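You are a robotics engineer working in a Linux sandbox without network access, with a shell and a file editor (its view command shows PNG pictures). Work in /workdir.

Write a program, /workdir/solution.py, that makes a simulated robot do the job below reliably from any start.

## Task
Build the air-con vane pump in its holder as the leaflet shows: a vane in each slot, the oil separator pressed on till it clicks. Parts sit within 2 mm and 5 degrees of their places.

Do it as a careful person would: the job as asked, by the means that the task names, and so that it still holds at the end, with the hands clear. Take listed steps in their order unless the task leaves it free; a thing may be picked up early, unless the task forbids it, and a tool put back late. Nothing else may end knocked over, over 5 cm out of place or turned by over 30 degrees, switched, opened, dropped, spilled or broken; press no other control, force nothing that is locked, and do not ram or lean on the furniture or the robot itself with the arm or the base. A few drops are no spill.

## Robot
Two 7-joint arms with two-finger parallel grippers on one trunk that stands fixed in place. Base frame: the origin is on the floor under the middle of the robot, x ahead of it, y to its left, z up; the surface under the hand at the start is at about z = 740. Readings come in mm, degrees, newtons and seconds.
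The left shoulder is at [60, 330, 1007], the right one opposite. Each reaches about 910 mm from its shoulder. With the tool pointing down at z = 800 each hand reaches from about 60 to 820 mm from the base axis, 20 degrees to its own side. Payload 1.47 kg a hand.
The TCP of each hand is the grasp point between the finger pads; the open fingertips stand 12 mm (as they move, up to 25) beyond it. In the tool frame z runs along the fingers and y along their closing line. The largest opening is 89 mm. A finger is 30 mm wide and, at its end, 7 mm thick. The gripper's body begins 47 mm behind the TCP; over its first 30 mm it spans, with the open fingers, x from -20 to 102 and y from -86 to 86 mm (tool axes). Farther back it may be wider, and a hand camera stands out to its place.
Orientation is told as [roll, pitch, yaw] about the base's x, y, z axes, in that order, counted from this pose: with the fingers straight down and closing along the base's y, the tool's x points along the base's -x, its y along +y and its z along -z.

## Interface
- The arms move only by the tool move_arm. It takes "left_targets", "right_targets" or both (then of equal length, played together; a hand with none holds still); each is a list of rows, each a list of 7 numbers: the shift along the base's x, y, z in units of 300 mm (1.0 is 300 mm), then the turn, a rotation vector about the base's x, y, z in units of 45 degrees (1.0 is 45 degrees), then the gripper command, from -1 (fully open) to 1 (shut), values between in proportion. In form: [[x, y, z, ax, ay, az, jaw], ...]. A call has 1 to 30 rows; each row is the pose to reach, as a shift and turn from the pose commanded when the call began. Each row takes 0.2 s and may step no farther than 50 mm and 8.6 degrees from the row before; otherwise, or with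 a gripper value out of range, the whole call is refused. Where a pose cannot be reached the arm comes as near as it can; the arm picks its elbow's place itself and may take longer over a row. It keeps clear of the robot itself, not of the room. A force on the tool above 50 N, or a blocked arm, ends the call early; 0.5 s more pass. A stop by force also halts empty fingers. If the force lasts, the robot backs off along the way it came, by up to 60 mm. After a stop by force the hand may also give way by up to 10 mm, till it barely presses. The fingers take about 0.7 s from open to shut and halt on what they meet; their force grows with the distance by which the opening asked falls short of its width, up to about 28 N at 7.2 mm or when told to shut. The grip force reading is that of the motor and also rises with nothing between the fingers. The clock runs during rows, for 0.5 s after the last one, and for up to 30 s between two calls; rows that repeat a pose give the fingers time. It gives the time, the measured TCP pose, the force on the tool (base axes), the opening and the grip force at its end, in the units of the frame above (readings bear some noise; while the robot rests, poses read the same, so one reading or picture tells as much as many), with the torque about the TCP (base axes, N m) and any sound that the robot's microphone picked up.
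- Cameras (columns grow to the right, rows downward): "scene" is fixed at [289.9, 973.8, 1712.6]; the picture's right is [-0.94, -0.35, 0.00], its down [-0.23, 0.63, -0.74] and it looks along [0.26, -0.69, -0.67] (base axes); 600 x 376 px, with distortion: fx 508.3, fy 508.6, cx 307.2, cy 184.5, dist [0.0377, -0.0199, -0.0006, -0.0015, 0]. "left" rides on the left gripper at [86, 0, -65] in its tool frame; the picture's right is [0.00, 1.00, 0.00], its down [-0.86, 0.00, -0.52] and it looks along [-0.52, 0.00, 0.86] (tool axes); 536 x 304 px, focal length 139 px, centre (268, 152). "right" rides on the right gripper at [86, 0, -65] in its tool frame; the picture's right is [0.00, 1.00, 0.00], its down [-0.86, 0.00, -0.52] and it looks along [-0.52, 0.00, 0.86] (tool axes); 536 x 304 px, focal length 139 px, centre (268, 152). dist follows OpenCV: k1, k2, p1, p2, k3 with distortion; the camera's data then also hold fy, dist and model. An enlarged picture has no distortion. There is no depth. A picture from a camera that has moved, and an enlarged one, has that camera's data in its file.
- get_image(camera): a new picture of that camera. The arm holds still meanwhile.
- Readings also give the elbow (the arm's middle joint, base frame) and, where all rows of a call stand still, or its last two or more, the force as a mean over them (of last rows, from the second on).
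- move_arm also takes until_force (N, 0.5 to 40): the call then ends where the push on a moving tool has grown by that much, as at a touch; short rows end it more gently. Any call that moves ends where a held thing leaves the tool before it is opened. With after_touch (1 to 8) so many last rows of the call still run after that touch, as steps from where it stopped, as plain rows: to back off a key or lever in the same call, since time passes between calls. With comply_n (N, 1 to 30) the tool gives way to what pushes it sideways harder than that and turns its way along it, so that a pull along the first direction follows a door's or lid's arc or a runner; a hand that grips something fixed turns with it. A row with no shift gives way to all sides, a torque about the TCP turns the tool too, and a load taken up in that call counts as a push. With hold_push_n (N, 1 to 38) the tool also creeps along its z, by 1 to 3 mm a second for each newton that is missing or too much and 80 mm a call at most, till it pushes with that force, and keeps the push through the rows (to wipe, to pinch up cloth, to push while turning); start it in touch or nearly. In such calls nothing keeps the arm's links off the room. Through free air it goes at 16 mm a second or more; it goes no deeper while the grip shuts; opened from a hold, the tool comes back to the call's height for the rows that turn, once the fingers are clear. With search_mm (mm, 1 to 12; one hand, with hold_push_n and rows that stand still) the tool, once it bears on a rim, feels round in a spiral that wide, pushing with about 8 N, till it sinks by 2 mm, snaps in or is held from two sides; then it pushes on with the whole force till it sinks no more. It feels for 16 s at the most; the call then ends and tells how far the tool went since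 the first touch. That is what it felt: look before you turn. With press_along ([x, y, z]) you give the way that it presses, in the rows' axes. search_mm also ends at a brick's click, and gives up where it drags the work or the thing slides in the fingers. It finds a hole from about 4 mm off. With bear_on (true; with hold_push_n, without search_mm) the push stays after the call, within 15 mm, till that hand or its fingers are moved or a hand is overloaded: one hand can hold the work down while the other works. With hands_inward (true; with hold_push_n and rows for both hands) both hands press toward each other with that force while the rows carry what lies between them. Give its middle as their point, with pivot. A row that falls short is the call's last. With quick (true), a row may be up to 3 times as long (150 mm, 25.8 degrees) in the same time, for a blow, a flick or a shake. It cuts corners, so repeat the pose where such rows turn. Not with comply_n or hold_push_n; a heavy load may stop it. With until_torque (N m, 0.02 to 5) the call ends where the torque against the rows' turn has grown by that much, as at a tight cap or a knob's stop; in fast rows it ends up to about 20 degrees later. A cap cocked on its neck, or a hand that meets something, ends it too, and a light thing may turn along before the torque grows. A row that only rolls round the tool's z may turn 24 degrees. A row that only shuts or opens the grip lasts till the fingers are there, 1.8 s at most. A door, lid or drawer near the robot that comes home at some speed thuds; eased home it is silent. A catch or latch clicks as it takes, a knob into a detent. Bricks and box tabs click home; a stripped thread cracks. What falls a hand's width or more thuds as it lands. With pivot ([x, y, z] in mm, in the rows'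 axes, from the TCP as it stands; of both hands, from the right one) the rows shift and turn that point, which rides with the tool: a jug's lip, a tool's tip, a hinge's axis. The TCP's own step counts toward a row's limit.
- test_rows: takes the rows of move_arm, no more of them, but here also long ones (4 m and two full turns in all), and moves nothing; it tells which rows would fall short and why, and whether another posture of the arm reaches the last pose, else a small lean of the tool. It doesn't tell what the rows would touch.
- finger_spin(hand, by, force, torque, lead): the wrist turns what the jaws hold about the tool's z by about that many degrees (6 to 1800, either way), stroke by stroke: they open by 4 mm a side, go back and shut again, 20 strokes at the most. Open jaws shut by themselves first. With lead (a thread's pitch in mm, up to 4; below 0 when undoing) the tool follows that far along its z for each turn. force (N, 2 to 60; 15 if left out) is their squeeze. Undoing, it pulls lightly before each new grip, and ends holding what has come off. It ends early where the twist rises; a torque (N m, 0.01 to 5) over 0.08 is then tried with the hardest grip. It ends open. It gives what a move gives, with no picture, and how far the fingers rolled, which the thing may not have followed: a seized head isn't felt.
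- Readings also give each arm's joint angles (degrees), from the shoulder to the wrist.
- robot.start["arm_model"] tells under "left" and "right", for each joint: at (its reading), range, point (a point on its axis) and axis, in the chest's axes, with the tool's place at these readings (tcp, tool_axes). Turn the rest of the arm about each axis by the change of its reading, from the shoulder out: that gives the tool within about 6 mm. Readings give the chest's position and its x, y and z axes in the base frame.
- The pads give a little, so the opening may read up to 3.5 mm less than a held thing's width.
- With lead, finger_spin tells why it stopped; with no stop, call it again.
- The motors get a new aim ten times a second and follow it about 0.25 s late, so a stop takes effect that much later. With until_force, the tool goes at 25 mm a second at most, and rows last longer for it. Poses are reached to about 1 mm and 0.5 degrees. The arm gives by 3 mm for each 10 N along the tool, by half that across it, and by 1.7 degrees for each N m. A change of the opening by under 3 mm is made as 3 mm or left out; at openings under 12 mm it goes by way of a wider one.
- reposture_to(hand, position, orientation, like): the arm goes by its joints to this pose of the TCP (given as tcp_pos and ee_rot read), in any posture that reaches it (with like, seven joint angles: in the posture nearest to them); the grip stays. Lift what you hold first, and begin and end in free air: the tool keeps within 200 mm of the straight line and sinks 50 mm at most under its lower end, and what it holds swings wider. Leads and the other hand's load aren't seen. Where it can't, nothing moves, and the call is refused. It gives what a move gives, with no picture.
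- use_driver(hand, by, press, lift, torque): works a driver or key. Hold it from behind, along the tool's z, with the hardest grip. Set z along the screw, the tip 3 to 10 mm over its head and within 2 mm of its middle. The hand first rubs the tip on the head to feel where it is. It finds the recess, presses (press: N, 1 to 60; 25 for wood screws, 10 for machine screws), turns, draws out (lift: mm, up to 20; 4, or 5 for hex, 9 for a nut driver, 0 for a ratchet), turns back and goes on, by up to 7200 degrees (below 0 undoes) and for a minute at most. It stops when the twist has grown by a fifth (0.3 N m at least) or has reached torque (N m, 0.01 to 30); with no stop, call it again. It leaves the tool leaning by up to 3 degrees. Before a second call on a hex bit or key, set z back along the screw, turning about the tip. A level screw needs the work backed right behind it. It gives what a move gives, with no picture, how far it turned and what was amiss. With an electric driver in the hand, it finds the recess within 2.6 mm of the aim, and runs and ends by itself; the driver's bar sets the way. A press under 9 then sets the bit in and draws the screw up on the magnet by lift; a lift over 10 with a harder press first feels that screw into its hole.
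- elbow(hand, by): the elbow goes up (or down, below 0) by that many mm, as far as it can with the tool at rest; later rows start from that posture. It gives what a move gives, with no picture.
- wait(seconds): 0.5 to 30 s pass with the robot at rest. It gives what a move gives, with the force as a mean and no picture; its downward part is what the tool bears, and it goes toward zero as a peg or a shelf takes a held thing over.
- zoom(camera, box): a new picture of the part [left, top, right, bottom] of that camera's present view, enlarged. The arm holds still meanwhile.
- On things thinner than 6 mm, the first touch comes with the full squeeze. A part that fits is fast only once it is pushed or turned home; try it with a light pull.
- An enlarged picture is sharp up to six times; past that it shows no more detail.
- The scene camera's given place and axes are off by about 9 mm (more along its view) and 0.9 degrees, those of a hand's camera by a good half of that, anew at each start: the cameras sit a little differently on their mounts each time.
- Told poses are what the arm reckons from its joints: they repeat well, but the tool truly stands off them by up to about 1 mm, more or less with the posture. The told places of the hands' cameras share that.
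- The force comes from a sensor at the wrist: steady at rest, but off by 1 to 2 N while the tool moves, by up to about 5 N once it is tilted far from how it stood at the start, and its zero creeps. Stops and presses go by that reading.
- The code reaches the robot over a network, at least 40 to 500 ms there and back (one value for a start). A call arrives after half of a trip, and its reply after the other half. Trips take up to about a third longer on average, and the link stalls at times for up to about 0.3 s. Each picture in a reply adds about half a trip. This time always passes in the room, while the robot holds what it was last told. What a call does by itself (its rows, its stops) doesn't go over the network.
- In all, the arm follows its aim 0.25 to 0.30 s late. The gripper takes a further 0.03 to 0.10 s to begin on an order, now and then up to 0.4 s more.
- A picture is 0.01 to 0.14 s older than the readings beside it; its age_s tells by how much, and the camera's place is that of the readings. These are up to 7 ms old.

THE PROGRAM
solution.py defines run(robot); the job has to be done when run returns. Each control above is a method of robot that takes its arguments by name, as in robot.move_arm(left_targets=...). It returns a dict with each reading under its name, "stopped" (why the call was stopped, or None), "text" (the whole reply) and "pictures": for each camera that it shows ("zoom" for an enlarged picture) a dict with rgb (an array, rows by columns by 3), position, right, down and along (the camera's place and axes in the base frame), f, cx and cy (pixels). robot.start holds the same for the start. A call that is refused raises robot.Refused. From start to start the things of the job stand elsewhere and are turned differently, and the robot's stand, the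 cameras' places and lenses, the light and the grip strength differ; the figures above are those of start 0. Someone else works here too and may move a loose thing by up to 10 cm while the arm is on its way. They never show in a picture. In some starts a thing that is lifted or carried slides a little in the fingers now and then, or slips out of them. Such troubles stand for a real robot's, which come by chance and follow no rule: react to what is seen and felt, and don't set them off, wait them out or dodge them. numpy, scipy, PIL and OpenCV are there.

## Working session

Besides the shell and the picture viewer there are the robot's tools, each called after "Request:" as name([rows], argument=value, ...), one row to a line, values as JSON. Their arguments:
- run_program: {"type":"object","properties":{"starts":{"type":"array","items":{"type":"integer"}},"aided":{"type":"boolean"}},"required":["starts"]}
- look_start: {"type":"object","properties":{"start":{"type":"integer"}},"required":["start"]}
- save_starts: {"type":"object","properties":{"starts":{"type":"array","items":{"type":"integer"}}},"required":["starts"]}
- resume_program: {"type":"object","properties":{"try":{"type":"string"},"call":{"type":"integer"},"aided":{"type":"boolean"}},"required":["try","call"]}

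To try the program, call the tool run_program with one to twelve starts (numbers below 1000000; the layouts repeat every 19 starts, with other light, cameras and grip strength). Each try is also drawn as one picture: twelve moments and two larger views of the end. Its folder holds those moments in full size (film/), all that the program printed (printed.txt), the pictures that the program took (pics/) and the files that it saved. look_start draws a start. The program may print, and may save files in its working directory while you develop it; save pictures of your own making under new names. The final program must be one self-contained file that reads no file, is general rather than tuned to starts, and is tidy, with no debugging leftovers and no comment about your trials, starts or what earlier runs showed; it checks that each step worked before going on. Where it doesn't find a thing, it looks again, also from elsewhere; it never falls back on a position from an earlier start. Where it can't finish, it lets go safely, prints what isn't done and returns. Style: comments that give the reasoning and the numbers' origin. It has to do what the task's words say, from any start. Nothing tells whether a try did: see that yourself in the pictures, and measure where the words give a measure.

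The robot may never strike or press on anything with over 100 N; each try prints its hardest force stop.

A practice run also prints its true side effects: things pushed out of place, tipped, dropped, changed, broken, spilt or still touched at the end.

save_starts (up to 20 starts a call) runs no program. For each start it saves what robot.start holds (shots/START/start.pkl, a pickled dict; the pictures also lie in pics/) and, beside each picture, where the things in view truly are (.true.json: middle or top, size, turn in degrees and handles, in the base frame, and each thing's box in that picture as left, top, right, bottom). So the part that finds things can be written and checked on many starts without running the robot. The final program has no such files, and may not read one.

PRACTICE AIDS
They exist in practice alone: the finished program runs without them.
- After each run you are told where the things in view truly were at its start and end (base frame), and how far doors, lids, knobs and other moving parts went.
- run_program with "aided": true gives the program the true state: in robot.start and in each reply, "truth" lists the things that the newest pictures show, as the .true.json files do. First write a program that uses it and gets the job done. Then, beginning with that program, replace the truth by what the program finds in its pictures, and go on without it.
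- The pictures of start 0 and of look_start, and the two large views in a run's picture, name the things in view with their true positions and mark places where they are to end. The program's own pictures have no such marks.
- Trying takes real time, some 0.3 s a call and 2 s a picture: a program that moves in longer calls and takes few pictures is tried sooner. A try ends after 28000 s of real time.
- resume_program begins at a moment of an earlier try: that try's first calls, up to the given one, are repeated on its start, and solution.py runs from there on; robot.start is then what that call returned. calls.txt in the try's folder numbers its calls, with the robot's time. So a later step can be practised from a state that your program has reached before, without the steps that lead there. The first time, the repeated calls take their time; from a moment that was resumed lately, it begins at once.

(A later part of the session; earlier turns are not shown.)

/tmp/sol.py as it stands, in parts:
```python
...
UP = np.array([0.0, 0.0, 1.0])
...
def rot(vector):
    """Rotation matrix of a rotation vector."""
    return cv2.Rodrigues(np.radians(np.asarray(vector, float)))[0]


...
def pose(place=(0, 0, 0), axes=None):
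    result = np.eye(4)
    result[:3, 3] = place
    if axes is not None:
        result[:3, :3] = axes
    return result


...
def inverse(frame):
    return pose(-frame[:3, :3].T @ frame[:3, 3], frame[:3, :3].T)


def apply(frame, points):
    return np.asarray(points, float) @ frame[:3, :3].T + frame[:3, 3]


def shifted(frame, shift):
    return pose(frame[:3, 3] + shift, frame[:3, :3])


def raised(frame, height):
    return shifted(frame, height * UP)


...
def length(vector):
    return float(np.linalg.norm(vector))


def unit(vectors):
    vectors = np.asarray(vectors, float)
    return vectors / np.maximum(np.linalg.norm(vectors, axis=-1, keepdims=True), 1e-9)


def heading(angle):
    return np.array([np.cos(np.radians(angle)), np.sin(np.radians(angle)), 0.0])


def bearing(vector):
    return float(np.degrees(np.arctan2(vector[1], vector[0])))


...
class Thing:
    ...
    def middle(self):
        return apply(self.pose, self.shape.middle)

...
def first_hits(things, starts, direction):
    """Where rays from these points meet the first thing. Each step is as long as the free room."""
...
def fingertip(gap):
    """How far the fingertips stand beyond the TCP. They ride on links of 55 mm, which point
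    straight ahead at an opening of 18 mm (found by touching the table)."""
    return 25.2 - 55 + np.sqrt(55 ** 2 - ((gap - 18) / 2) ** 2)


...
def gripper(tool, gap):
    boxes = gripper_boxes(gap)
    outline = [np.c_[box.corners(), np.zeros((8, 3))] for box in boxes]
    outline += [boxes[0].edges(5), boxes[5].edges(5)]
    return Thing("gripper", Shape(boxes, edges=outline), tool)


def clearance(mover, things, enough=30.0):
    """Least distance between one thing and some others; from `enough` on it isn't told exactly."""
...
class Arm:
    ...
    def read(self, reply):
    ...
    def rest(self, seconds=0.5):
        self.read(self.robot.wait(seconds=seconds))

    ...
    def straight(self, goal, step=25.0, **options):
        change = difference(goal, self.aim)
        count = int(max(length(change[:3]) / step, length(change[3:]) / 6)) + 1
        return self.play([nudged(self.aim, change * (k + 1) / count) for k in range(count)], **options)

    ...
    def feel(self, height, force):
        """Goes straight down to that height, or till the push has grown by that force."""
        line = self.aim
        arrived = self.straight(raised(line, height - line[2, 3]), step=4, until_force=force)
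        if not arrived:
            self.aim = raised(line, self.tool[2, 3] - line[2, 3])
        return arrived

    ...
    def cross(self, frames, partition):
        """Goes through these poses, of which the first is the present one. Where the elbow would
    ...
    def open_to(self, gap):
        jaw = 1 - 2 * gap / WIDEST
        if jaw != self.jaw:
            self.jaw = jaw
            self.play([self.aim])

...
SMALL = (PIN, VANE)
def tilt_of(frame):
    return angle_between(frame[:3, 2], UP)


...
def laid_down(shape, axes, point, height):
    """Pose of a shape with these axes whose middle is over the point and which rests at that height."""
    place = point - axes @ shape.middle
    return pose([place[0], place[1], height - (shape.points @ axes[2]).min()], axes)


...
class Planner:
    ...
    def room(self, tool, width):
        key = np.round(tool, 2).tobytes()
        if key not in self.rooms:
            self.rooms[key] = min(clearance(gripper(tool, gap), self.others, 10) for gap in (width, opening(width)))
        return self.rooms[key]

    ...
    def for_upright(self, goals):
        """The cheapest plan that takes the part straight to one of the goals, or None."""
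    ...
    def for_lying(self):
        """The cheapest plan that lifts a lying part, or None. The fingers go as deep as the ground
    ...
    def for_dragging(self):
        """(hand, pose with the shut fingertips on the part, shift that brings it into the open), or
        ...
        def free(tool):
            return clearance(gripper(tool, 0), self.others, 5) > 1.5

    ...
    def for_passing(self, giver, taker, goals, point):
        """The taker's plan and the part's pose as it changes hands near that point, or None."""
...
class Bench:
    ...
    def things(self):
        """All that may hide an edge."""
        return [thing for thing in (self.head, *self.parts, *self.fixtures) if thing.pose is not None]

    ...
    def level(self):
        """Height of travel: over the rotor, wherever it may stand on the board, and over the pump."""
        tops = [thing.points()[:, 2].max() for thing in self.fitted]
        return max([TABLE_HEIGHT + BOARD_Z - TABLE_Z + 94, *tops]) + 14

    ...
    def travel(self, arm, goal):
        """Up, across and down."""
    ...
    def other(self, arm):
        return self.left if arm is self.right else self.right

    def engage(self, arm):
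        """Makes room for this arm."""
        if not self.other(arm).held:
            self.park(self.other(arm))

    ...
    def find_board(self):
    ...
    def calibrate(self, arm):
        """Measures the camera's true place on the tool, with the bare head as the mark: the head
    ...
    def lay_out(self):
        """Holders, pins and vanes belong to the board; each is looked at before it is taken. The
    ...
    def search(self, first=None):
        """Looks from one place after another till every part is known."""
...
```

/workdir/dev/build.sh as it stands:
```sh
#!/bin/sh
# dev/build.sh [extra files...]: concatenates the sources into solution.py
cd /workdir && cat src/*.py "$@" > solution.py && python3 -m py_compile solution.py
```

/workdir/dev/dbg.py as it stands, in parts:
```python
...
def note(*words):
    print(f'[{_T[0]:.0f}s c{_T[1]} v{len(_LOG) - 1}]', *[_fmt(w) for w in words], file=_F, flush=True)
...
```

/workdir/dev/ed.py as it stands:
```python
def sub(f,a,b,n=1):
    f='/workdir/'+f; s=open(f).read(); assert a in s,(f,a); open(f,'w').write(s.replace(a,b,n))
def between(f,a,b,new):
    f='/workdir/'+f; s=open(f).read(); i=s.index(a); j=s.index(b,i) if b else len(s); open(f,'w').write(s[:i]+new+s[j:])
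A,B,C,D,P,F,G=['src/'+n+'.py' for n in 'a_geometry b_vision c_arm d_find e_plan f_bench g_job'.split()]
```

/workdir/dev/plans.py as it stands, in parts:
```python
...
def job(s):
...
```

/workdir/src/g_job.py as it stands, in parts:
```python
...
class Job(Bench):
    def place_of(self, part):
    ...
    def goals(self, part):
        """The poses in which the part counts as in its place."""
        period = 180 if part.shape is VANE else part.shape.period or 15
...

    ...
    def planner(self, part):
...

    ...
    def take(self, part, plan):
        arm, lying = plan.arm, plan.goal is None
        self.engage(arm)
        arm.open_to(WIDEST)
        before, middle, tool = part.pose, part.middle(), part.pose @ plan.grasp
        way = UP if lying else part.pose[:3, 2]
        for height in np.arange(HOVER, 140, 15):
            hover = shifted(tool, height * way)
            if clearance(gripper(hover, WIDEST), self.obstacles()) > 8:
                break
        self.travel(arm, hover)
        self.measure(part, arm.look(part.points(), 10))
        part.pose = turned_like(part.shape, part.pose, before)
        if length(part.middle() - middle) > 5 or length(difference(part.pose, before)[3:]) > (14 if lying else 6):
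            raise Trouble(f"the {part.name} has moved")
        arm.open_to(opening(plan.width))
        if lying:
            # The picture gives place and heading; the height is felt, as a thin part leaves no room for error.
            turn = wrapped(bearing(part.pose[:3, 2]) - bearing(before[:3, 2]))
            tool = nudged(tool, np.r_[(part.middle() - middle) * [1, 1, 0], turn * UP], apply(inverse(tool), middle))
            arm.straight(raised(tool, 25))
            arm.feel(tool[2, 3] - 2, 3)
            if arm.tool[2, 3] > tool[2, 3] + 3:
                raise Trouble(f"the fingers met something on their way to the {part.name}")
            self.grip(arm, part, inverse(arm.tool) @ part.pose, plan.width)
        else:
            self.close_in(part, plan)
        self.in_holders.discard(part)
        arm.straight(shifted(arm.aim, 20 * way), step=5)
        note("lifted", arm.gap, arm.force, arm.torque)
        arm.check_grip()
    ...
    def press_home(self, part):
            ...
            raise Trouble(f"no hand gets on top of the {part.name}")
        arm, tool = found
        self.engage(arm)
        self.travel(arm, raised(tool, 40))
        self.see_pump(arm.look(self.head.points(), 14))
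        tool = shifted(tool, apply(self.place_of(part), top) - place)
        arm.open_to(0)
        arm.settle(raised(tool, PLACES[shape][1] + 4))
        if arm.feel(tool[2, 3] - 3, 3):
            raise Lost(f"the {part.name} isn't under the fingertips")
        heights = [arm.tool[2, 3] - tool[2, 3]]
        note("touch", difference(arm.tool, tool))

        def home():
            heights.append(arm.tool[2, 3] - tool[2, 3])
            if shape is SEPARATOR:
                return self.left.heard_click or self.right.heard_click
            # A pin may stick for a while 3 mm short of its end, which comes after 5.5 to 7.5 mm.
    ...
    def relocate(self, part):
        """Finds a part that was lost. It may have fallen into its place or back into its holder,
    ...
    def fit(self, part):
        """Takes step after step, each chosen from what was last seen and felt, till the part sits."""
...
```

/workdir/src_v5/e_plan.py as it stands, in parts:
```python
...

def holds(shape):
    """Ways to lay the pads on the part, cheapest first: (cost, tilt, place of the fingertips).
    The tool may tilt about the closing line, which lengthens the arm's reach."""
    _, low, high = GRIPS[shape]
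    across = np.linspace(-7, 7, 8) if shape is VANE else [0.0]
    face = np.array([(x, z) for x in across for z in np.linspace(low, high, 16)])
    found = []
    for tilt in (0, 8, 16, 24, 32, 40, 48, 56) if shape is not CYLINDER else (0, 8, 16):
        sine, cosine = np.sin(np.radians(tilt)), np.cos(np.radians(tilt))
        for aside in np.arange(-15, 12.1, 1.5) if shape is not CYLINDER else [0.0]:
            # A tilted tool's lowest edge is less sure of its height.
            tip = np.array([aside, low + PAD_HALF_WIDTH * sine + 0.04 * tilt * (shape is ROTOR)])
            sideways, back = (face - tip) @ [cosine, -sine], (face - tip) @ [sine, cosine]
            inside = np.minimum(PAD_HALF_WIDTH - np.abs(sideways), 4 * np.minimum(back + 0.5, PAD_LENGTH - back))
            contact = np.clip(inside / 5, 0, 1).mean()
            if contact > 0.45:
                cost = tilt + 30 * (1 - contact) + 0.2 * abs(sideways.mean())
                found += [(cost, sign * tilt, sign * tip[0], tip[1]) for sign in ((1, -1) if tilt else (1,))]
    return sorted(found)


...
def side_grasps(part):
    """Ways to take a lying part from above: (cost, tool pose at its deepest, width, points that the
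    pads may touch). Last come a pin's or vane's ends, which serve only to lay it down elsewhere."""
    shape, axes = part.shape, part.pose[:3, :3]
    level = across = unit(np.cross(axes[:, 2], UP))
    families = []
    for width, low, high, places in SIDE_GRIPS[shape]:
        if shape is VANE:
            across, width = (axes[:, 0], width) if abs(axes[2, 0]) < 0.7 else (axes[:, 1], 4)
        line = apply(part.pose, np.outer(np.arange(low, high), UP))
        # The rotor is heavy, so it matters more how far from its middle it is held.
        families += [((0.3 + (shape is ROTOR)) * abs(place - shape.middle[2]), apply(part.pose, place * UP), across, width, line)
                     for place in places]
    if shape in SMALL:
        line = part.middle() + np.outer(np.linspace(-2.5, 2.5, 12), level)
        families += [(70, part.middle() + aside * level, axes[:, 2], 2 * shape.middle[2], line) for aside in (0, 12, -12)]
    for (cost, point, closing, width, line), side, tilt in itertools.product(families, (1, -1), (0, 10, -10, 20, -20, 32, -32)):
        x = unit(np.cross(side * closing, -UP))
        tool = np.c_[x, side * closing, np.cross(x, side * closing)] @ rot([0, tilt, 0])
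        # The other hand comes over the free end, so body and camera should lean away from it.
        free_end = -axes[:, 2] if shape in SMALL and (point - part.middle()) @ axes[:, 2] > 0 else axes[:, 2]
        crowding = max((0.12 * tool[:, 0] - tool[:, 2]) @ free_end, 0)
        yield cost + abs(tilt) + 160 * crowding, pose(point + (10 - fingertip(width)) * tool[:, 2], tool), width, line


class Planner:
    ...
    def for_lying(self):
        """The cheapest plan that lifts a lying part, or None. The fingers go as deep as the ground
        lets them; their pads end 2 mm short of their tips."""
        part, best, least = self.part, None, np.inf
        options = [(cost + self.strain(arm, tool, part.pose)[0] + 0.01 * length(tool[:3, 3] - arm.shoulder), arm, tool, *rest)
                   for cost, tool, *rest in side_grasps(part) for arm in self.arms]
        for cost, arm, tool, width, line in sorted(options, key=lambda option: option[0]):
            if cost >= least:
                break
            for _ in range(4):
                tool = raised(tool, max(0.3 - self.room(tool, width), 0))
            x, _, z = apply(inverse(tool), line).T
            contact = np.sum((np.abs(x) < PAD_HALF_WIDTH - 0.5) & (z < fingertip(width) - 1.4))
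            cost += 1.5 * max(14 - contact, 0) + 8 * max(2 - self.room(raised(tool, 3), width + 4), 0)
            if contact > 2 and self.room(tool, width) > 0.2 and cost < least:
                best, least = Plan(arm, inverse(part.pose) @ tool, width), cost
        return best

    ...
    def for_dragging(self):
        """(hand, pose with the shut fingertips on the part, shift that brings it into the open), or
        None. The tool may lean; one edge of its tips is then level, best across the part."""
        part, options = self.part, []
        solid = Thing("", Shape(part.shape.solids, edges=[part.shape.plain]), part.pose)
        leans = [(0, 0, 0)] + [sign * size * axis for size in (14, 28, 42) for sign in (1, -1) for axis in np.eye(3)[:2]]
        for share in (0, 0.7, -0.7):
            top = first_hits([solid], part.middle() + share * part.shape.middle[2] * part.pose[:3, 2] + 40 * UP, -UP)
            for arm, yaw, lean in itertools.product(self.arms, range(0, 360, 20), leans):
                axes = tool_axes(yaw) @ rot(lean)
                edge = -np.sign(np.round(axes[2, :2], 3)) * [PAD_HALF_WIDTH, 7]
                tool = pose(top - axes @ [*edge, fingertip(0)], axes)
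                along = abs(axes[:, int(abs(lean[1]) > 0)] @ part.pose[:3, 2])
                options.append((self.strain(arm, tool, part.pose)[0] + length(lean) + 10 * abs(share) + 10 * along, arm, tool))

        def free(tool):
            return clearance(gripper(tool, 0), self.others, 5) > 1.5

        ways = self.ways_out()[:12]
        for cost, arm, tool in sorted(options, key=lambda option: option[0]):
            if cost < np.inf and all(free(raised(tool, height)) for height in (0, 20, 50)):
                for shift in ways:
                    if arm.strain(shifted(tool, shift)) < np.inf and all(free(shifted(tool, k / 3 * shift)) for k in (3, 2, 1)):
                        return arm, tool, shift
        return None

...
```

```bash
cd /workdir; grep -B14 -A10 "isn't under the fingertips" runs/025_start107/log.txt | cut -c1-190; echo; grep -B4 -A42 "on their way to the vane 1" runs/025_start109/log.txt | grep -v " ends \|pump \|\] rotor " | cut -c1-190; echo; grep -B3 -A8 "rotor isn't where" runs/025_start108/log.txt | grep -v " ends " | cut -c1-170
```

```text
[922s c590 v88] gripped rear plate 31.90 32 [-0.7 -0.1  0.4]
[924s c591 v88] lifted 31.90 [-0.6 -0.3 -1.9] [ 0.02 -0.03  0.01]
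[930s c595 v89] in hand [-0.37  0.36 -0.17 -0.36 -0.2   0.03] 0.74 31.90 [-0.3 -0.5 -1.8]
[930s c595 v89] free [-0.08  0.33 -0.4  -0.43 -0.18  0.  ] 0.79
[932s c597 v90] pump [-0.07 -0.07 -0.03  0.    0.   -0.87] 0.65
[932s c597 v90] rotor [-0.01 -0.1   0.   -0.   -0.   -0.09] 0.58
[938s c602 v90] down [ 0.14 -0.09  6.21  0.23 -0.31 -0.23] [ 0.9 -1.1 -1.9] [ 0.06 -0.09  0.04] short 6.21
[940s c603 v90] down [ 0.34 -0.29  5.61  0.14 -0.21 -0.23] [ 0.  -0.8 -2.2] [ 0.05 -0.11  0.03] short 5.61
[941s c604 v90] down [ 0.44 -0.29  3.61  0.14 -0.21 -0.23] [ 0.2 -0.3 -1.5] [ 0.03 -0.02  0.02] short 3.61
[946s c609 v91] pump [-0.08 -0.15  0.    0.    0.    0.03] 0.62
[946s c609 v91] rotor [ 0.  0.  0. -0. -0.  0.] 0.39
[946s c609 v91] inspect rear plate [ 0.31  0.06  4.15  0.07  0.12 -0.2 ] 0.55
[950s c612 v92] pump [-0.01  0.04 -0.    0.    0.   -0.04] 0.70
[950s c612 v92] rotor [ 0.   -0.01  0.   -0.   -0.   -0.  ] 0.48
[957s c617 v92] TROUBLE the rear plate isn't under the fingertips
[964s c622 v93] measure rear plate [597.24  40.51 834.09] [ 0.   -0.   -0.76] 0.97
[968s c625 v94] pump [ 0.05 -0.53  0.01  0.    0.   -0.07] 0.74
[968s c625 v94] rotor [-0.   -0.01  0.   -0.   -0.   -0.  ] 0.42
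[968s c625 v94] inspect rear plate [ 0.29  0.63 -0.78  0.32 -0.18  0.53] 0.93
[970s c627 v95] pump [-0.04 -0.01  0.01  0.    0.    0.  ] 0.76
[970s c627 v95] rotor [-0. -0.  0. -0. -0. -0.] 0.48
[970s c627 v95] inspect rear plate [ 0.31  0.64 -0.79  0.3  -0.19  0.48] 0.93
[980s c631 v96] measure oil separator [647.75 137.08 752.11] [-0.   -0.   -0.08] 0.91
[980s c631 v96] plan oil separator left [ 0.    0.   28.09] 0.00 0 40
[1000s c635 v97] measure oil separator [646.38 138.62 752.24] [-0.    0.    0.99] 0.80

[501s c305 v51] inspect rotor [ 0.   -0.03  0.16  0.01  0.09  0.74] 0.66
[501s c305 v51] plan vane 1 left [ 7.5   0.   48.75] 0.00 16 4
[510s c308 v52] measure vane 1 [ 546.75 -109.43  751.9 ] [ 0.37  0.34 90.18] 0.93
[515s c311 v52] TROUBLE the fingers met something on their way to the vane 1
[516s c312 v52] plan vane 1 right [ 7.5  -0.   48.75] 0.00 16 4
[531s c317 v53] measure vane 1 [ 547.17 -110.18  751.97] [-0.91 -0.43 89.72] 0.84
[541s c325 v53] gripped vane 1 3.90 4 [-0.4  0.6  1. ]
[543s c326 v53] lifted 3.90 [-0.2  0.4  0.7] [-0.04 -0.04 -0.01]
[548s c330 v54] in hand [-0.62 -0.32 -0.03 -0.46 -0.   -0.  ] 0.61 3.90 [0.  0.5 0.7]
[558s c338 v55] down [-0.15 -0.22 18.26 -0.46  0.14 -0.08] [-0.3  0.8  0.7] [-0.07 -0.03 -0.01] short 0.26
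[559s c339 v55] inward -0.64
[560s c340 v55] inward -0.77
[561s c341 v55] inward -2.77
[563s c343 v55] dropped 0.00
[568s c346 v55] plan vane 2 right [ 7.5  -0.   48.75] 0.00 16 4
[576s c349 v56] measure vane 2 [ 547.12 -148.21  751.88] [-0.84 -0.56 89.7 ] 0.86
[586s c357 v56] gripped vane 2 3.90 4 [-0.1  0.4  0.9]
[588s c358 v56] lifted 3.90 [0.  0.4 0.2] [-0.07 -0.01 -0.02]
[591s c360 v56]    # move_arm heard: thud stopped in row 6 (right hand): the held thing left the tool; the commanded pose is now the measured one
[591s c360 v56] TROUBLE the vane 2 has slipped out of the fingers
[598s c365 v57] measure vane 2 [ 546.3  -147.78  751.96] [-0.57 -0.4  90.12] 0.36
[606s c371 v59] patch [ 565.82 -207.55  780.  ] 1 (0.93 [ 565.59 -215.22  759.2 ] 90.00 ['vane 2'])
[614s c374 v60] measure vane 2 [ 563.45 -232.27  759.2 ] [-65.23  71.79  65.23] 0.81
[614s c374 v60] plan vane 2 right [-17.45 -12.    17.75] 90.00 0 35.50
[622s c377 v61] measure vane 2 [ 563.36 -232.4   759.3 ] [-64.96  71.95  64.96] 0.94
[629s c382 v61] gripped vane 2 35.50 35.50 [0. 1. 4.]
[631s c383 v61] lifted 35.50 [-0.5  0.3  0.5] [-0.03 -0.07 -0.01]
[631s c383 v61] TROUBLE the vane 2 can't change hands as it is held
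[649s c393 v62] measure vane 2 [417.5   23.37 747.23] [-86.67  56.11  86.67] 0.95
[649s c393 v62] plan vane 2 right [-18.13   0.     3.  ] 90.00 0 4
[655s c396 v63] measure vane 2 [417.37  23.78 747.23] [-86.77  56.02  86.77] 0.95
[663s c401 v63] gripped vane 2 3.90 4 [-0.2  0.1  0.6]
[665s c402 v63] lifted 3.90 [0.2 0.4 0.2] [-0.04  0.03 -0.01]
[665s c402 v63] passing [-7.5   0.   48.75] 0.00 45.10 45.10
[674s c403 v63]    # move_arm stopped in row 5 (right hand): the held thing left the tool; the commanded pose is now the measured one
[674s c403 v63] TROUBLE the vane 2 has slipped out of the fingers
[680s c408 v64] measure vane 2 [ 546.5  -147.59  752.01] [-0.69 -0.66 90.19] 0.35
[693s c415 v66] patch [437.28  52.37 780.  ] 1 (0.89 [442.56  54.   741.75] 90.00 ['vane 2'])
[699s c418 v67] measure vane 2 [433.86  68.94 741.73] [87.68 23.9  23.9 ] 0.78
[699s c418 v67] plan vane 2 left [ 0.  23.6  3. ] 90.00 0 15
[706s c421 v68] measure vane 2 [433.66  68.49 741.83] [87.7 23.8 23.8] 0.90
[714s c426 v68] gripped vane 2 14.80 15 [0.4 0.1 1.2]
[716s c427 v68] lifted 14.80 [0.3 0.1 0.1] [-0.02  0.06 -0.01]

[417s c254 v47] pump [-0.04 -0.36 -0.03  0.    0.    0.31] 0.61
[417s c254 v47] inspect cylinder [ 0.14 -0.02 -0.11 -0.01 -0.25 -0.02] 0.64
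[421s c257 v48] measure rotor [675.13 144.34 752.45] [-1.83  3.43 38.18] 0.22
[421s c257 v48] TROUBLE the rotor isn't where it was
[429s c263 v50] patch [652.11 212.43 780.  ] 1 (0.76 [655.24 206.15 777.05] 90.00 ['rotor'])
[446s c266 v51] measure rotor [667.4  160.31 777.05] [-88.11  37.77  60.1 ] 0.78
[446s c266 v51] plan rotor left [-13.39  -7.11  22.  ] 90.00 0 14
```

```bash
cd /workdir; cat dev/drops.py; echo ------; cat dev/drops2.py; echo -----; cat dev/plans.py | head -60
```

```text
"""drops.py kind seed n : can a dropped part be taken?"""
__name__='x';exec(open('/workdir/dev/plans.py').read())
kind,seed,n=sys.argv[1],int(sys.argv[2]),int(sys.argv[3]);rng=np.random.default_rng(seed)
bad=[];ends=0;t0=time.time()
for trial in range(n):
    s=int(rng.integers(19));j=job(s)
    part=j.vanes[rng.integers(5)] if kind=='vane' else j.pins[rng.integers(2)]
    for p in j.parts[:j.parts.index(part)]:
        p.pose=j.place_of(p);j.fitted.append(p)
    start=part.pose[:3,3];others=[t for t in j.things() if t is not part]
    while True:
        u=rng.random()**1.5;spot=start*(1-u)+u*j.head.pose[:3,3]+rng.normal(0,22,3)
        turn=(90,0,0) if kind=='pin' or rng.random()<.65 else (0,90,0)
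        part.pose=laid_down(part.shape,rot([0,0,rng.uniform(0,360)])@rot(turn),spot,752.1)
        if clearance(part,others)>0.2 and clearance(part,j.room[1:2])<1: break
    pl=j.planner(part).for_lying()
    if pl is None:
        t1=time.time();dr=j.planner(part).for_dragging();t1=time.time()-t1;p0=part.pose;pl2=None
        if dr:
            part.pose=shifted(p0,dr[2]);pl2=j.planner(part).for_lying();part.pose=p0
        print('NONE',s,part.name,turn,apply(inverse(j.site),part.middle()).round(),round(bearing(part.pose[:3,2])),'drag',dr and (dr[0].side,round(180-tilt_of(dr[1])),dr[2][:2].round().tolist()),f'{t1:.0f}s','then',pl2 and pl2.width,flush=True)
        bad.append(pl2 is None)
    else: ends+=pl.width>20
print(kind,n,'none',len(bad),'hard',sum(bad),'by ends',ends,f'{time.time()-t0:.0f}s')
------
"""drops2.py kind seed n : can a dropped rotor/separator be taken and passed?"""
__name__='x';exec(open('/workdir/dev/plans.py').read())
kind,seed,n=sys.argv[1],int(sys.argv[2]),int(sys.argv[3]);rng=np.random.default_rng(seed)
from collections import Counter
cnt=Counter();t0=time.time()
for trial in range(n):
    s=int(rng.integers(19));j=job(s)
    part=getattr(j,kind)
    if part.pose is None: continue
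    for p in j.parts[:j.parts.index(part)]:
        p.pose=j.place_of(p);j.fitted.append(p)
    start=part.pose[:3,3];others=[t for t in j.things() if t is not part]
    while True:
        u=rng.random()**1.5;spot=start*(1-u)+u*j.head.pose[:3,3]+rng.normal(0,35,3)
        z=first_hits(j.room[1:],np.r_[spot[:2],800],-UP)[2]
        part.pose=laid_down(part.shape,rot([0,0,rng.uniform(0,360)])@rot([90,0,0]),spot,z+.1)
        if clearance(part,others+j.room[:1])>0.2 and clearance(part,j.room[1:])>-0.5: break
    pl=j.planner(part).for_lying();where=(s,apply(inverse(j.site),part.middle()).round(),round(bearing(part.pose[:3,2])))
    if pl is None:
        dr=j.planner(part).for_dragging()
        print('NONE',*where,'drag',dr and (dr[0].side,round(180-tilt_of(dr[1])),dr[2][:2].round().tolist()),flush=True);cnt['none']+=1
    else:
        a=pl.arm;a.grasp=inverse(pl.grasp);a.width=pl.width;a.held=part
        f=j.planner(part).for_passing(a,j.other(a),j.goals(part),np.array([500,20+j.site[1,3]/2,j.level()+50]))
        cnt[(pl.width,f is not None)]+=1
        if f is None: print('no pass',*where,pl.width,pl.grasp[:3,3],round(tilt_of(pl.grasp)),flush=True)
print(kind,cnt,f'{time.time()-t0:.0f}s')
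-----
exec(open('/workdir/dev/off.py').read())
import time
class R:
    def __init__(s,n):
        s.start=pickle.load(open(f'/workdir/shots/{n}/start.pkl','rb'))
N={'oval-bore cylinder':'cylinder','slotted rotor':'rotor','compressor rear plate':'plate','oil separator':'separator'}
def job(s):
    j=Job(R(s)); j.head.pose=pose([*head_of(s),798]); j.set_site(j.head.pose); T=truth(s)
    for parts, shape, spots, turn in ((j.pins, CUP, PIN_CUPS, 0), (j.vanes, BLOCK, VANE_BLOCKS, 90)):
        for part, spot in zip(parts, spots):
            part.pose = j.site @ pose([*spot, BOARD_Z]) @ spun(turn)
            j.holders[part] = Thing("holder", shape, part.pose)
    j.fixtures = [*j.holders.values(), Thing("stand", STAND, j.site @ pose([*SPARE_STAND, BOARD_Z]))]
    for n,a in N.items():
        if n not in T: continue
        t=T[n];p=getattr(j,a);c=np.array(t['centre'],float)
        z=first_hits(j.room[1:],c+30*UP,-UP)[2]
        p.pose=pose([c[0],c[1],z],rot([0,0,t.get('turn_deg',t.get('yaw',0))+90]))
    for a in j.arms: a.tool=a.home;a.parked=True
    return j
if __name__=='__main__':
  print(truth(0)['slotted rotor'].keys())
  for s in map(int,sys.argv[1:]):
    j=job(s);out=[];t0=time.time()
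    for p in j.parts:
        if p.pose is None: out.append('?'); p.pose=j.place_of(p); j.fitted.append(p); continue
        pl=j.planner(p).for_upright(j.goals(p))
        out.append('NONE' if pl is None else f"{pl.arm.side[0]}{180-tilt_of(pl.grasp):.0f}"+(f"e{pl.early}" if pl.early else '')+f"b{min(pl.arm.posture(f@pl.grasp)[2] for f in (p.pose,pl.goal)):.0f}")
        p.pose=j.place_of(p); j.fitted.append(p)
    print(s,*out,f'{time.time()-t0:.0f}s')
```

```bash
cd /workdir; cat > dev/shoved.py <<'EOF'
"""shoved.py kind seed n : can a part that was moved by up to 10 cm be taken?"""
__name__='x';exec(open('/workdir/dev/plans.py').read())
kind,seed,n=sys.argv[1],int(sys.argv[2]),int(sys.argv[3]);rng=np.random.default_rng(seed)
from collections import Counter
cnt=Counter();t0=time.time()
for trial in range(n):
    s=trial%19;j=job(s)
    part=getattr(j,kind)
    if part.pose is None: continue
    for p in j.parts[:j.parts.index(part)]:
        p.pose=j.place_of(p);j.fitted.append(p)
    start=part.pose[:3,3];others=[t for t in j.things() if t is not part]
    for _ in range(300):
        spot=start+rng.uniform(20,105)*heading(rng.uniform(0,360))
        z=first_hits(j.room[1:],np.r_[spot[:2],800],-UP)[2]
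        part.pose=laid_down(part.shape,rot([0,0,rng.uniform(0,360)])@rot([90*(kind=='rotor'),0,0]),spot,z+.1)
        if clearance(part,others+j.room[:1])>0.2 and clearance(part,j.room[1:])>-0.5: break
    P=j.planner(part);where=(s,part.middle().round(),apply(inverse(j.site),part.middle()).round()[:2],round(bearing(part.pose[:3,2])),'reach',round(min(length((part.middle()-a.shoulder)[:2]) for a in j.arms)))
    def plan(): 
        P=j.planner(part)
        return P.for_lying() if kind=='rotor' else P.for_upright(j.goals(part)) or P.for_upright([part.pose])
    pl=plan()
    if pl is None:
        dr=P.for_dragging();then=None
        if dr: p0=part.pose;part.pose=shifted(p0,dr[2]);then=plan();part.pose=p0
        print('NONE',*where,'drag',dr and (dr[0].side,round(180-tilt_of(dr[1])),dr[2][:2].round().tolist()),'then',then and then.width,flush=True);cnt['none' if then is None else 'dragged']+=1
    elif kind=='rotor':
        a=pl.arm;a.grasp=inverse(pl.grasp);a.width=pl.width;a.held=part
        f=j.planner(part).for_passing(a,j.other(a),j.goals(part),np.array([500,20+j.site[1,3]/2,j.level()+50]))
        cnt[(pl.width,f is not None)]+=1
        if f is None: print('no pass',*where,pl.width,pl.grasp[:3,3],round(tilt_of(pl.grasp)),flush=True)
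    else: cnt['ok']+=1
print(kind,cnt,f'{time.time()-t0:.0f}s')
EOF
(timeout 560 python3 dev/shoved.py rotor 1 76 > /tmp/r1.txt 2>&1 &) ; for k in plate cylinder separator; do timeout 180 python3 dev/shoved.py $k 1 57; done; sleep 20; cat /tmp/r1.txt
```

```text
plate Counter({'ok': 57}) 56s
cylinder Counter({'ok': 57}) 7s
NONE 9 [873. 389. 777.] [176. 249.] 134 reach 815 drag ('left', 28, [-18.0, 15.0]) then None
NONE 18 [642.   4. 777.] [45. 64.] -14 reach 667 drag ('left', 0, [31.0, 26.0]) then 50
NONE 1 [842. 263. 777.] [145. 173.] 62 reach 785 drag ('left', 28, [12.0, -10.0]) then None
NONE 3 [736.  75. 777.] [89. 35.] 65 reach 722 drag ('left', 14, [24.0, 0.0]) then None
```

```bash
cd /workdir; cat /tmp/r1.txt; python3 - <<'EOF'
exec(open('/workdir/dev/ed.py').read())
sub(P,'''    for (cost, point, closing, width, line), side, tilt in itertools.product(families, (1, -1), (0, 10, -10, 20, -20, 32, -32)):
        x = unit(np.cross(side * closing, -UP))
        tool = np.c_[x, side * closing, np.cross(x, side * closing)] @ rot([0, tilt, 0])
''','''    # The tool may tilt about its closing line, and roll round a thick part as far as the ground lets it.
    tilts, rolls = (0, 10, -10, 20, -20, 32, -32), [0] if shape in SMALL else (0, 12, -12, 22, -22, 33, -33, 45, -45)
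    for (cost, point, closing, width, line), side, tilt, roll in itertools.product(families, (1, -1), tilts, rolls):
        x = unit(np.cross(side * closing, -UP))
        tool = np.c_[x, side * closing, np.cross(x, side * closing)] @ rot([roll, 0, 0]) @ rot([0, tilt, 0])
''')
sub(P,"yield cost + abs(tilt) + 160 * crowding,","yield cost + abs(tilt) + abs(roll) + 160 * crowding,")
sub(P,'''def holds(shape):''','''def way_out(tool):
    """The steepest way up that runs along the pads."""
    return unit(UP - tool[2, 1] * tool[:3, 1])


def holds(shape):''')
sub(P,"tool = raised(tool, max(0.3 - self.room(tool, width), 0))","tool = shifted(tool, max(0.4 - self.room(tool, width), 0) * way_out(tool))")
sub(P,'''            cost += 1.5 * max(14 - contact, 0) + 8 * max(2 - self.room(raised(tool, 3), width + 4), 0)
''','''            # Fingers that only just pass the middle of a thick part would squeeze it out.
            contact *= part.shape in SMALL or z.min() < fingertip(width) - 5
            cost += 1.5 * max(14 - contact, 0) + 8 * max(2 - self.room(raised(tool, 3), width + 4), 0)
''')
sub(P,'''            if cost < np.inf and all(free(raised(tool, height)) for height in (0, 20, 50)):
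''','''            if (cost < np.inf and clearance(gripper(raised(tool, 3), 0), [solid]) > 0
                    and all(free(raised(tool, height)) for height in (0, 20, 50))):
''')
sub(G,"way = UP if lying else part.pose[:3, 2]","way = way_out(tool) if lying else part.pose[:3, 2]")
sub(G,'''            arm.straight(raised(tool, 25))
            arm.feel(tool[2, 3] - 2, 3)
            if arm.tool[2, 3] > tool[2, 3] + 3:''','''            arm.straight(shifted(tool, (22 + plan.width / 2) * way))
            arm.straight(shifted(tool, -2 * way), step=4, until_force=3)
            if arm.tool[2, 3] > tool[2, 3] + 3:''')
sub(G,"if arm.feel(tool[2, 3] - 3, 3):\n            raise Lost","if arm.feel(tool[2, 3] - 5, 3):\n            raise Lost")
EOF
pkill -f shoved.py; (timeout 560 python3 dev/shoved.py rotor 2 57 > /tmp/r2.txt 2>&1 &) ; timeout 560 python3 dev/shoved.py rotor 1 57; cat /tmp/r2.txt
```

```text
NONE 9 [873. 389. 777.] [176. 249.] 134 reach 815 drag ('left', 28, [-18.0, 15.0]) then None
NONE 18 [642.   4. 777.] [45. 64.] -14 reach 667 drag ('left', 0, [31.0, 26.0]) then 50
NONE 1 [842. 263. 777.] [145. 173.] 62 reach 785 drag ('left', 28, [12.0, -10.0]) then None
NONE 3 [736.  75. 777.] [89. 35.] 65 reach 722 drag ('left', 14, [24.0, 0.0]) then None
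NONE 15 [690. -84. 777.] [ 43. -74.] 16 reach 676 drag ('right', 0, [6.0, -32.0]) then 50
NONE 3 [722.  61. 777.] [75. 21.] 121 reach 715 drag ('left', 14, [40.0, 0.0]) then 14
```

```bash
cd /workdir; pgrep -fa shoved; grep -n "way_out\|rolls" src/*.py | cut -c1-150; cat /tmp/r2.txt
```

```text
src/e_plan.py:33:def way_out(tool):
src/e_plan.py:91:    tilts, rolls = (0, 10, -10, 20, -20, 32, -32), [0] if shape in SMALL else (0, 12, -12, 22, -22, 33, -33, 45, -45)
src/e_plan.py:92:    for (cost, point, closing, width, line), side, tilt, roll in itertools.product(families, (1, -1), tilts, rolls):
src/e_plan.py:189:                tool = shifted(tool, max(0.4 - self.room(tool, width), 0) * way_out(tool))
src/g_job.py:100:        way = way_out(tool) if lying else part.pose[:3, 2]
```

```bash
cd /workdir; (timeout 500 python3 dev/shoved.py rotor 2 38 > /tmp/r2.txt 2>&1 &) ; timeout 500 python3 dev/shoved.py rotor 1 38; sleep 30; cat /tmp/r2.txt
```

```text
rotor Counter({(50, True): 35, (14, True): 3}) 258s
rotor Counter({(50, True): 32, (14, True): 6}) 262s
```

```bash
cd /workdir; cat > dev/stress_rotor.py <<'EOF'


# ======== harness: topples the rotor, fits only that (never in the final program) ========
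def _build(self):
    self.find_board(); self.head.pose = self.site
    for arm in self.arms: self.calibrate(arm)
    self.lay_out(); self.search()
    rng = np.random.default_rng(int(self.robot.start['pictures']['scene']['rgb'].sum()) % 100000)
    part = self.rotor
    plan = self.planner(part).for_upright([part.pose]); arm = plan.arm
    tool = part.pose @ plan.grasp
    self.engage(arm); self.travel(arm, raised(tool, 55)); arm.open_to(40); arm.straight(raised(tool, 2))
    way = unit(tool[:3, 1] * [1, 1, 0]) * rng.choice([-1, 1])
    arm.straight(shifted(arm.aim, 30 * way), step=3); arm.straight(raised(arm.aim, 60)); arm.rest(2)
    note("TOPPLED", way)
    self.relocate(part)
    self.fit(part)
Job.build = _build
EOF
dev/build.sh dev/dbg.py dev/stress_rotor.py
```

```text
(no output)
```

Request:
run_program(starts=[1,9,11,15,3,2,14,12])

```text
start 1: the program ran to its end; ended at 313 s after 156 calls; force stops 0; side effects: none; picture: runs/026_start1/film.png
truly, at the start (base frame, mm): dowel pin middle [627.0, 205.0, 779.0], turned -90.0 degrees; dowel pin middle [682.0, 205.0, 779.0], turned -90.0 degrees; oval-bore cylinder middle [735.0, 358.0, 770.0], turned 78.0 degrees; slotted rotor middle [844.0, 243.0, 799.0], turned 30.0 degrees; sliding vane middle [647.0, -10.0, 770.0], turned -90.0 degrees; sliding vane middle [647.0, -48.0, 770.0], turned -90.0 degrees; sliding vane middle [647.0, -86.0, 770.0], turned -90.0 degrees; sliding vane middle [647.0, -124.0, 770.0], turned -90.0 degrees; sliding vane middle [647.0, -162.0, 770.0], turned -90.0 degrees; compressor rear plate middle [819.0, -8.0, 765.0], turned -149.0 degrees; oil separator middle [614.0, -252.0, 758.0], turned 45.0 degrees
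truly, at the end (base frame, mm): dowel pin middle [627.0, 205.0, 779.0], turned -90.0 degrees; dowel pin middle [682.0, 205.0, 779.0], turned -90.0 degrees; oval-bore cylinder middle [735.0, 358.0, 770.0], turned 78.0 degrees; slotted rotor middle [697.0, 90.0, 805.0], turned 54.0 degrees; sliding vane middle [647.0, -10.0, 770.0], turned -90.0 degrees; sliding vane middle [647.0, -48.0, 770.0], turned -90.0 degrees; sliding vane middle [647.0, -86.0, 770.0], turned -90.0 degrees; sliding vane middle [647.0, -124.0, 770.0], turned -90.0 degrees; sliding vane middle [647.0, -162.0, 770.0], turned -90.0 degrees; compressor rear plate middle [819.0, -8.0, 765.0], turned -149.0 degrees; oil separator middle [614.0, -252.0, 758.0], turned 45.0 degrees
Not fitted: dowel pin 1, dowel pin 2, cylinder, vane 1, vane 2, vane 3, vane 4, vane 5, rear plate, oil separator.

start 9: the program ran to its end; ended at 373 s after 175 calls; force stops 0; side effects: none; picture: runs/026_start9/film.png
truly, at the start (base frame, mm): dowel pin middle [627.0, 255.0, 779.0], turned -90.0 degrees; dowel pin middle [682.0, 255.0, 779.0], turned -90.0 degrees; oval-bore cylinder middle [690.0, 362.0, 770.0], turned 137.0 degrees; slotted rotor middle [825.0, 347.0, 799.0], turned 126.0 degrees; sliding vane middle [647.0, 40.0, 770.0], turned -90.0 degrees; sliding vane middle [647.0, 2.0, 770.0], turned -90.0 degrees; sliding vane middle [647.0, -36.0, 770.0], turned -90.0 degrees; sliding vane middle [647.0, -74.0, 770.0], turned -90.0 degrees; sliding vane middle [647.0, -112.0, 770.0], turned -90.0 degrees; compressor rear plate middle [727.0, -200.0, 753.0], turned -120.0 degrees; oil separator middle [538.0, 21.0, 758.0], turned -48.0 degrees; compressor front head middle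 [697.0, 140.0, 776.0], turned -90.0 degrees
truly, at the end (base frame, mm): dowel pin middle [627.0, 255.0, 779.0], turned -90.0 degrees; dowel pin middle [682.0, 255.0, 779.0], turned -90.0 degrees; oval-bore cylinder middle [690.0, 362.0, 770.0], turned 137.0 degrees; slotted rotor middle [697.0, 140.0, 805.0], turned -18.0 degrees; sliding vane middle [647.0, 40.0, 770.0], turned -90.0 degrees; sliding vane middle [647.0, 2.0, 770.0], turned -90.0 degrees; sliding vane middle [647.0, -36.0, 770.0], turned -90.0 degrees; sliding vane middle [647.0, -74.0, 770.0], turned -90.0 degrees; sliding vane middle [647.0, -112.0, 770.0], turned -90.0 degrees; compressor rear plate middle [727.0, -200.0, 753.0], turned -120.0 degrees; oil separator middle [538.0, 21.0, 758.0], turned -48.0 degrees
Not fitted: dowel pin 1, dowel pin 2, cylinder, vane 1, vane 2, vane 3, vane 4, vane 5, rear plate, oil separator.

start 11: the program ran to its end; ended at 311 s after 141 calls; force stops 0; side effects: none; picture: runs/026_start11/film.png
truly, at the start (base frame, mm): dowel pin middle [577.0, 155.0, 779.0], turned -90.0 degrees; dowel pin middle [632.0, 155.0, 779.0], turned -90.0 degrees; oval-bore cylinder middle [536.0, 260.0, 770.0], turned 117.0 degrees; slotted rotor middle [790.0, 264.0, 799.0], turned 145.0 degrees; sliding vane middle [597.0, -60.0, 770.0], turned -90.0 degrees; sliding vane middle [597.0, -98.0, 770.0], turned -90.0 degrees; sliding vane middle [597.0, -136.0, 770.0], turned -90.0 degrees; sliding vane middle [597.0, -174.0, 770.0], turned -90.0 degrees; sliding vane middle [597.0, -212.0, 770.0], turned -90.0 degrees; compressor rear plate middle [678.0, -246.0, 763.0], turned -123.0 degrees; oil separator middle [541.0, 44.0, 770.0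], turned 111.0 degrees; compressor front head middle [647.0, 40.0, 776.0], turned -90.0 degrees; red work board middle [677.0, 40.0, 766.0], turned -90.0 degrees
truly, at the end (base frame, mm): dowel pin middle [577.0, 155.0, 779.0], turned -90.0 degrees; dowel pin middle [632.0, 155.0, 779.0], turned -90.0 degrees; oval-bore cylinder middle [536.0, 260.0, 770.0], turned 117.0 degrees; slotted rotor middle [647.0, 40.0, 805.0], turned 126.0 degrees; sliding vane middle [597.0, -60.0, 770.0], turned -90.0 degrees; sliding vane middle [597.0, -98.0, 770.0], turned -90.0 degrees; sliding vane middle [597.0, -136.0, 770.0], turned -90.0 degrees; sliding vane middle [597.0, -174.0, 770.0], turned -90.0 degrees; sliding vane middle [597.0, -212.0, 770.0], turned -90.0 degrees; compressor rear plate middle [678.0, -246.0, 763.0], turned -123.0 degrees; oil separator middle [541.0, 44.0, 770.0], turned 111.0 degrees; yellow patch lead middle [605.0, 790.0, 742.0]
Not fitted: dowel pin 1, dowel pin 2, cylinder, vane 1, vane 2, vane 3, vane 4, vane 5, rear plate, oil separator.

start 15: the program ran to its end; ended at 270 s after 133 calls; force stops 0; side effects: none; picture: runs/026_start15/film.png
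truly, at the start (base frame, mm): dowel pin middle [577.0, 105.0, 779.0], turned -90.0 degrees; dowel pin middle [632.0, 105.0, 779.0], turned -90.0 degrees; oval-bore cylinder middle [492.0, 170.0, 765.0], turned -14.0 degrees; slotted rotor middle [773.0, -143.0, 799.0], turned -107.0 degrees; sliding vane middle [597.0, -110.0, 770.0], turned -90.0 degrees; sliding vane middle [597.0, -148.0, 770.0], turned -90.0 degrees; sliding vane middle [597.0, -186.0, 770.0], turned -90.0 degrees; sliding vane middle [597.0, -224.0, 770.0], turned -90.0 degrees; sliding vane middle [597.0, -262.0, 770.0], turned -90.0 degrees; compressor rear plate middle [733.0, -303.0, 762.0], turned 26.0 degrees; oil separator middle [480.0, -179.0, 758.0], turned -18.0 degrees; compressor front head middle [647.0, -10.0, 776.0], turned -90.0 degrees
truly, at the end (base frame, mm): dowel pin middle [577.0, 105.0, 779.0], turned -90.0 degrees; dowel pin middle [632.0, 105.0, 779.0], turned -90.0 degrees; oval-bore cylinder middle [492.0, 170.0, 765.0], turned -14.0 degrees; slotted rotor middle [647.0, -10.0, 805.0], turned -90.0 degrees; sliding vane middle [597.0, -110.0, 770.0], turned -90.0 degrees; sliding vane middle [597.0, -148.0, 770.0], turned -90.0 degrees; sliding vane middle [597.0, -186.0, 770.0], turned -90.0 degrees; sliding vane middle [597.0, -224.0, 770.0], turned -90.0 degrees; sliding vane middle [597.0, -262.0, 770.0], turned -90.0 degrees; compressor rear plate middle [733.0, -303.0, 762.0], turned 26.0 degrees; oil separator middle [480.0, -179.0, 758.0], turned -18.0 degrees; yellow patch lead middle [606.0, 740.0, 742.0]; yellow banana plug middle [738.0, 714.0, 746.0], turned 90.0 degrees
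Not fitted: dowel pin 1, dowel pin 2, cylinder, vane 1, vane 2, vane 3, vane 4, vane 5, rear plate, oil separator.

start 3: the program ran to its end; ended at 290 s after 151 calls; force stops 0; side effects: none; picture: runs/026_start3/film.png
truly, at the start (base frame, mm): dowel pin middle [577.0, 155.0, 779.0], turned -90.0 degrees; dowel pin middle [632.0, 155.0, 779.0], turned -90.0 degrees; oval-bore cylinder middle [647.0, 245.0, 770.0], turned 168.0 degrees; slotted rotor middle [782.0, 142.0, 799.0], turned -144.0 degrees; sliding vane middle [597.0, -60.0, 770.0], turned -90.0 degrees; sliding vane middle [597.0, -98.0, 770.0], turned -90.0 degrees; sliding vane middle [597.0, -136.0, 770.0], turned -90.0 degrees; sliding vane middle [597.0, -174.0, 770.0], turned -90.0 degrees; sliding vane middle [597.0, -212.0, 770.0], turned -90.0 degrees; compressor rear plate middle [524.0, -123.0, 764.0], turned -167.0 degrees; oil separator middle [617.0, -275.0, 758.0], turned -49.0 degrees; compressor front head middle [647.0, 40.0, 776.0], turned -90.0 degrees; red work board middle [677.0, 40.0, 766.0], turned -90.0 degrees
truly, at the end (base frame, mm): dowel pin middle [577.0, 155.0, 779.0], turned -90.0 degrees; dowel pin middle [632.0, 155.0, 779.0], turned -90.0 degrees; oval-bore cylinder middle [647.0, 245.0, 770.0], turned 168.0 degrees; slotted rotor middle [647.0, 40.0, 805.0], turned -91.0 degrees; sliding vane middle [597.0, -60.0, 770.0], turned -90.0 degrees; sliding vane middle [597.0, -98.0, 770.0], turned -90.0 degrees; sliding vane middle [597.0, -136.0, 770.0], turned -90.0 degrees; sliding vane middle [597.0, -174.0, 770.0], turned -90.0 degrees; sliding vane middle [597.0, -212.0, 770.0], turned -90.0 degrees; compressor rear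 plate middle [524.0, -123.0, 764.0], turned -167.0 degrees; oil separator middle [617.0, -275.0, 758.0], turned -49.0 degrees; yellow patch lead middle [605.0, 790.0, 742.0]
Not fitted: dowel pin 1, dowel pin 2, cylinder, vane 1, vane 2, vane 3, vane 4, vane 5, rear plate, oil separator.

start 2: the program ran to its end; ended at 375 s after 162 calls; force stops 0; side effects: none; picture: runs/026_start2/film.png
truly, at the start (base frame, mm): oval-bore cylinder middle [469.0, 128.0, 768.0], turned 27.0 degrees; slotted rotor middle [747.0, 177.0, 799.0], turned -129.0 degrees; sliding vane middle [547.0, -10.0, 770.0], turned -90.0 degrees; sliding vane middle [547.0, -48.0, 770.0], turned -90.0 degrees; sliding vane middle [547.0, -86.0, 770.0], turned -90.0 degrees; sliding vane middle [547.0, -124.0, 770.0], turned -90.0 degrees; sliding vane middle [547.0, -162.0, 770.0], turned -90.0 degrees; compressor rear plate middle [474.0, -192.0, 763.0], turned 173.0 degrees; oil separator middle [666.0, -201.0, 765.0], turned 28.0 degrees; compressor front head middle [597.0, 90.0, 776.0], turned -90.0 degrees; red work board middle [627.0, 90.0, 766.0], turned -90.0 degrees
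truly, at the end (base frame, mm): oval-bore cylinder middle [469.0, 128.0, 768.0], turned 27.0 degrees; slotted rotor middle [597.0, 90.0, 805.0], turned 126.0 degrees; sliding vane middle [547.0, -10.0, 770.0], turned -90.0 degrees; sliding vane middle [547.0, -48.0, 770.0], turned -90.0 degrees; sliding vane middle [547.0, -86.0, 770.0], turned -90.0 degrees; sliding vane middle [547.0, -124.0, 770.0], turned -90.0 degrees; sliding vane middle [547.0, -162.0, 770.0], turned -90.0 degrees; compressor rear plate middle [474.0, -192.0, 763.0], turned 173.0 degrees; oil separator middle [666.0, -201.0, 765.0], turned 28.0 degrees; yellow patch lead middle [556.0, 840.0, 742.0]
Not fitted: dowel pin 1, dowel pin 2, cylinder, vane 1, vane 2, vane 3, vane 4, vane 5, rear plate, oil separator.

start 14: the program ran to its end; ended at 332 s after 141 calls; force stops 0; side effects: none; picture: runs/026_start14/film.png
truly, at the start (base frame, mm): dowel pin middle [527.0, 105.0, 779.0], turned -90.0 degrees; dowel pin middle [582.0, 105.0, 779.0], turned -90.0 degrees; oval-bore cylinder middle [695.0, 228.0, 770.0], turned 104.0 degrees; slotted rotor middle [734.0, 94.0, 799.0], turned 125.0 degrees; sliding vane middle [547.0, -110.0, 770.0], turned -90.0 degrees; sliding vane middle [547.0, -148.0, 770.0], turned -90.0 degrees; sliding vane middle [547.0, -186.0, 770.0], turned -90.0 degrees; sliding vane middle [547.0, -224.0, 770.0], turned -90.0 degrees; sliding vane middle [547.0, -262.0, 770.0], turned -90.0 degrees; compressor rear plate middle [459.0, -247.0, 762.0], turned 166.0 degrees; oil separator middle [442.0, -107.0, 758.0], turned -175.0 degrees; compressor front head middle [597.0, -10.0, 776.0], turned -90.0 degrees; red work board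 middle [627.0, -10.0, 766.0], turned -90.0 degrees
truly, at the end (base frame, mm): oval-bore cylinder middle [695.0, 228.0, 770.0], turned 104.0 degrees; slotted rotor middle [597.0, -10.0, 805.0], turned -163.0 degrees; sliding vane middle [547.0, -110.0, 770.0], turned -90.0 degrees; sliding vane middle [547.0, -148.0, 770.0], turned -90.0 degrees; sliding vane middle [547.0, -186.0, 770.0], turned -90.0 degrees; sliding vane middle [547.0, -224.0, 770.0], turned -90.0 degrees; sliding vane middle [547.0, -262.0, 770.0], turned -90.0 degrees; compressor rear plate middle [459.0, -247.0, 762.0], turned 166.0 degrees; oil separator middle [442.0, -107.0, 758.0], turned -175.0 degrees; yellow patch lead middle [556.0, 740.0, 742.0]; yellow banana plug middle [688.0, 714.0, 746.0], turned 90.0 degrees; yellow banana plug middle [688.0, 766.0, 746.0], turned 90.0 degrees
Not fitted: dowel pin 1, dowel pin 2, cylinder, vane 1, vane 2, vane 3, vane 4, vane 5, rear plate, oil separator.

start 12: the program ran to its end; ended at 323 s after 149 calls; force stops 0; side effects: none; picture: runs/026_start12/film.png
truly, at the start (base frame, mm): dowel pin middle [527.0, 155.0, 779.0], turned -90.0 degrees; dowel pin middle [582.0, 155.0, 779.0], turned -90.0 degrees; oval-bore cylinder middle [461.0, 64.0, 767.0], turned -60.0 degrees; slotted rotor middle [733.0, 204.0, 799.0], turned -131.0 degrees; sliding vane middle [547.0, -60.0, 770.0], turned -90.0 degrees; sliding vane middle [547.0, -98.0, 770.0], turned -90.0 degrees; sliding vane middle [547.0, -136.0, 770.0], turned -90.0 degrees; sliding vane middle [547.0, -174.0, 770.0], turned -90.0 degrees; sliding vane middle [547.0, -212.0, 770.0], turned -90.0 degrees; compressor rear plate middle [472.0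, -130.0, 764.0], turned 17.0 degrees; oil separator middle [647.0, 138.0, 770.0], turned 167.0 degrees; compressor front head middle [597.0, 40.0, 776.0], turned -90.0 degrees; red work board middle [627.0, 40.0, 766.0], turned -90.0 degrees
truly, at the end (base frame, mm): dowel pin middle [527.0, 155.0, 779.0], turned -90.0 degrees; dowel pin middle [582.0, 155.0, 779.0], turned -90.0 degrees; oval-bore cylinder middle [461.0, 64.0, 767.0], turned -60.0 degrees; slotted rotor middle [598.0, 40.0, 805.0], turned -90.0 degrees; sliding vane middle [547.0, -60.0, 770.0], turned -90.0 degrees; sliding vane middle [547.0, -98.0, 770.0], turned -90.0 degrees; sliding vane middle [547.0, -136.0, 770.0], turned -90.0 degrees; sliding vane middle [547.0, -174.0, 770.0], turned -90.0 degrees; sliding vane middle [547.0, -212.0, 770.0], turned -90.0 degrees; compressor rear plate middle [472.0, -130.0, 764.0], turned 17.0 degrees; oil separator middle [647.0, 138.0, 770.0], turned 167.0 degrees; yellow patch lead middle [555.0, 790.0, 742.0]; yellow banana plug middle [688.0, 764.0, 746.0], turned 90.0 degrees
Not fitted: dowel pin 1, dowel pin 2, cylinder, vane 1, vane 2, vane 3, vane 4, vane 5, rear plate, oil separator.
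```

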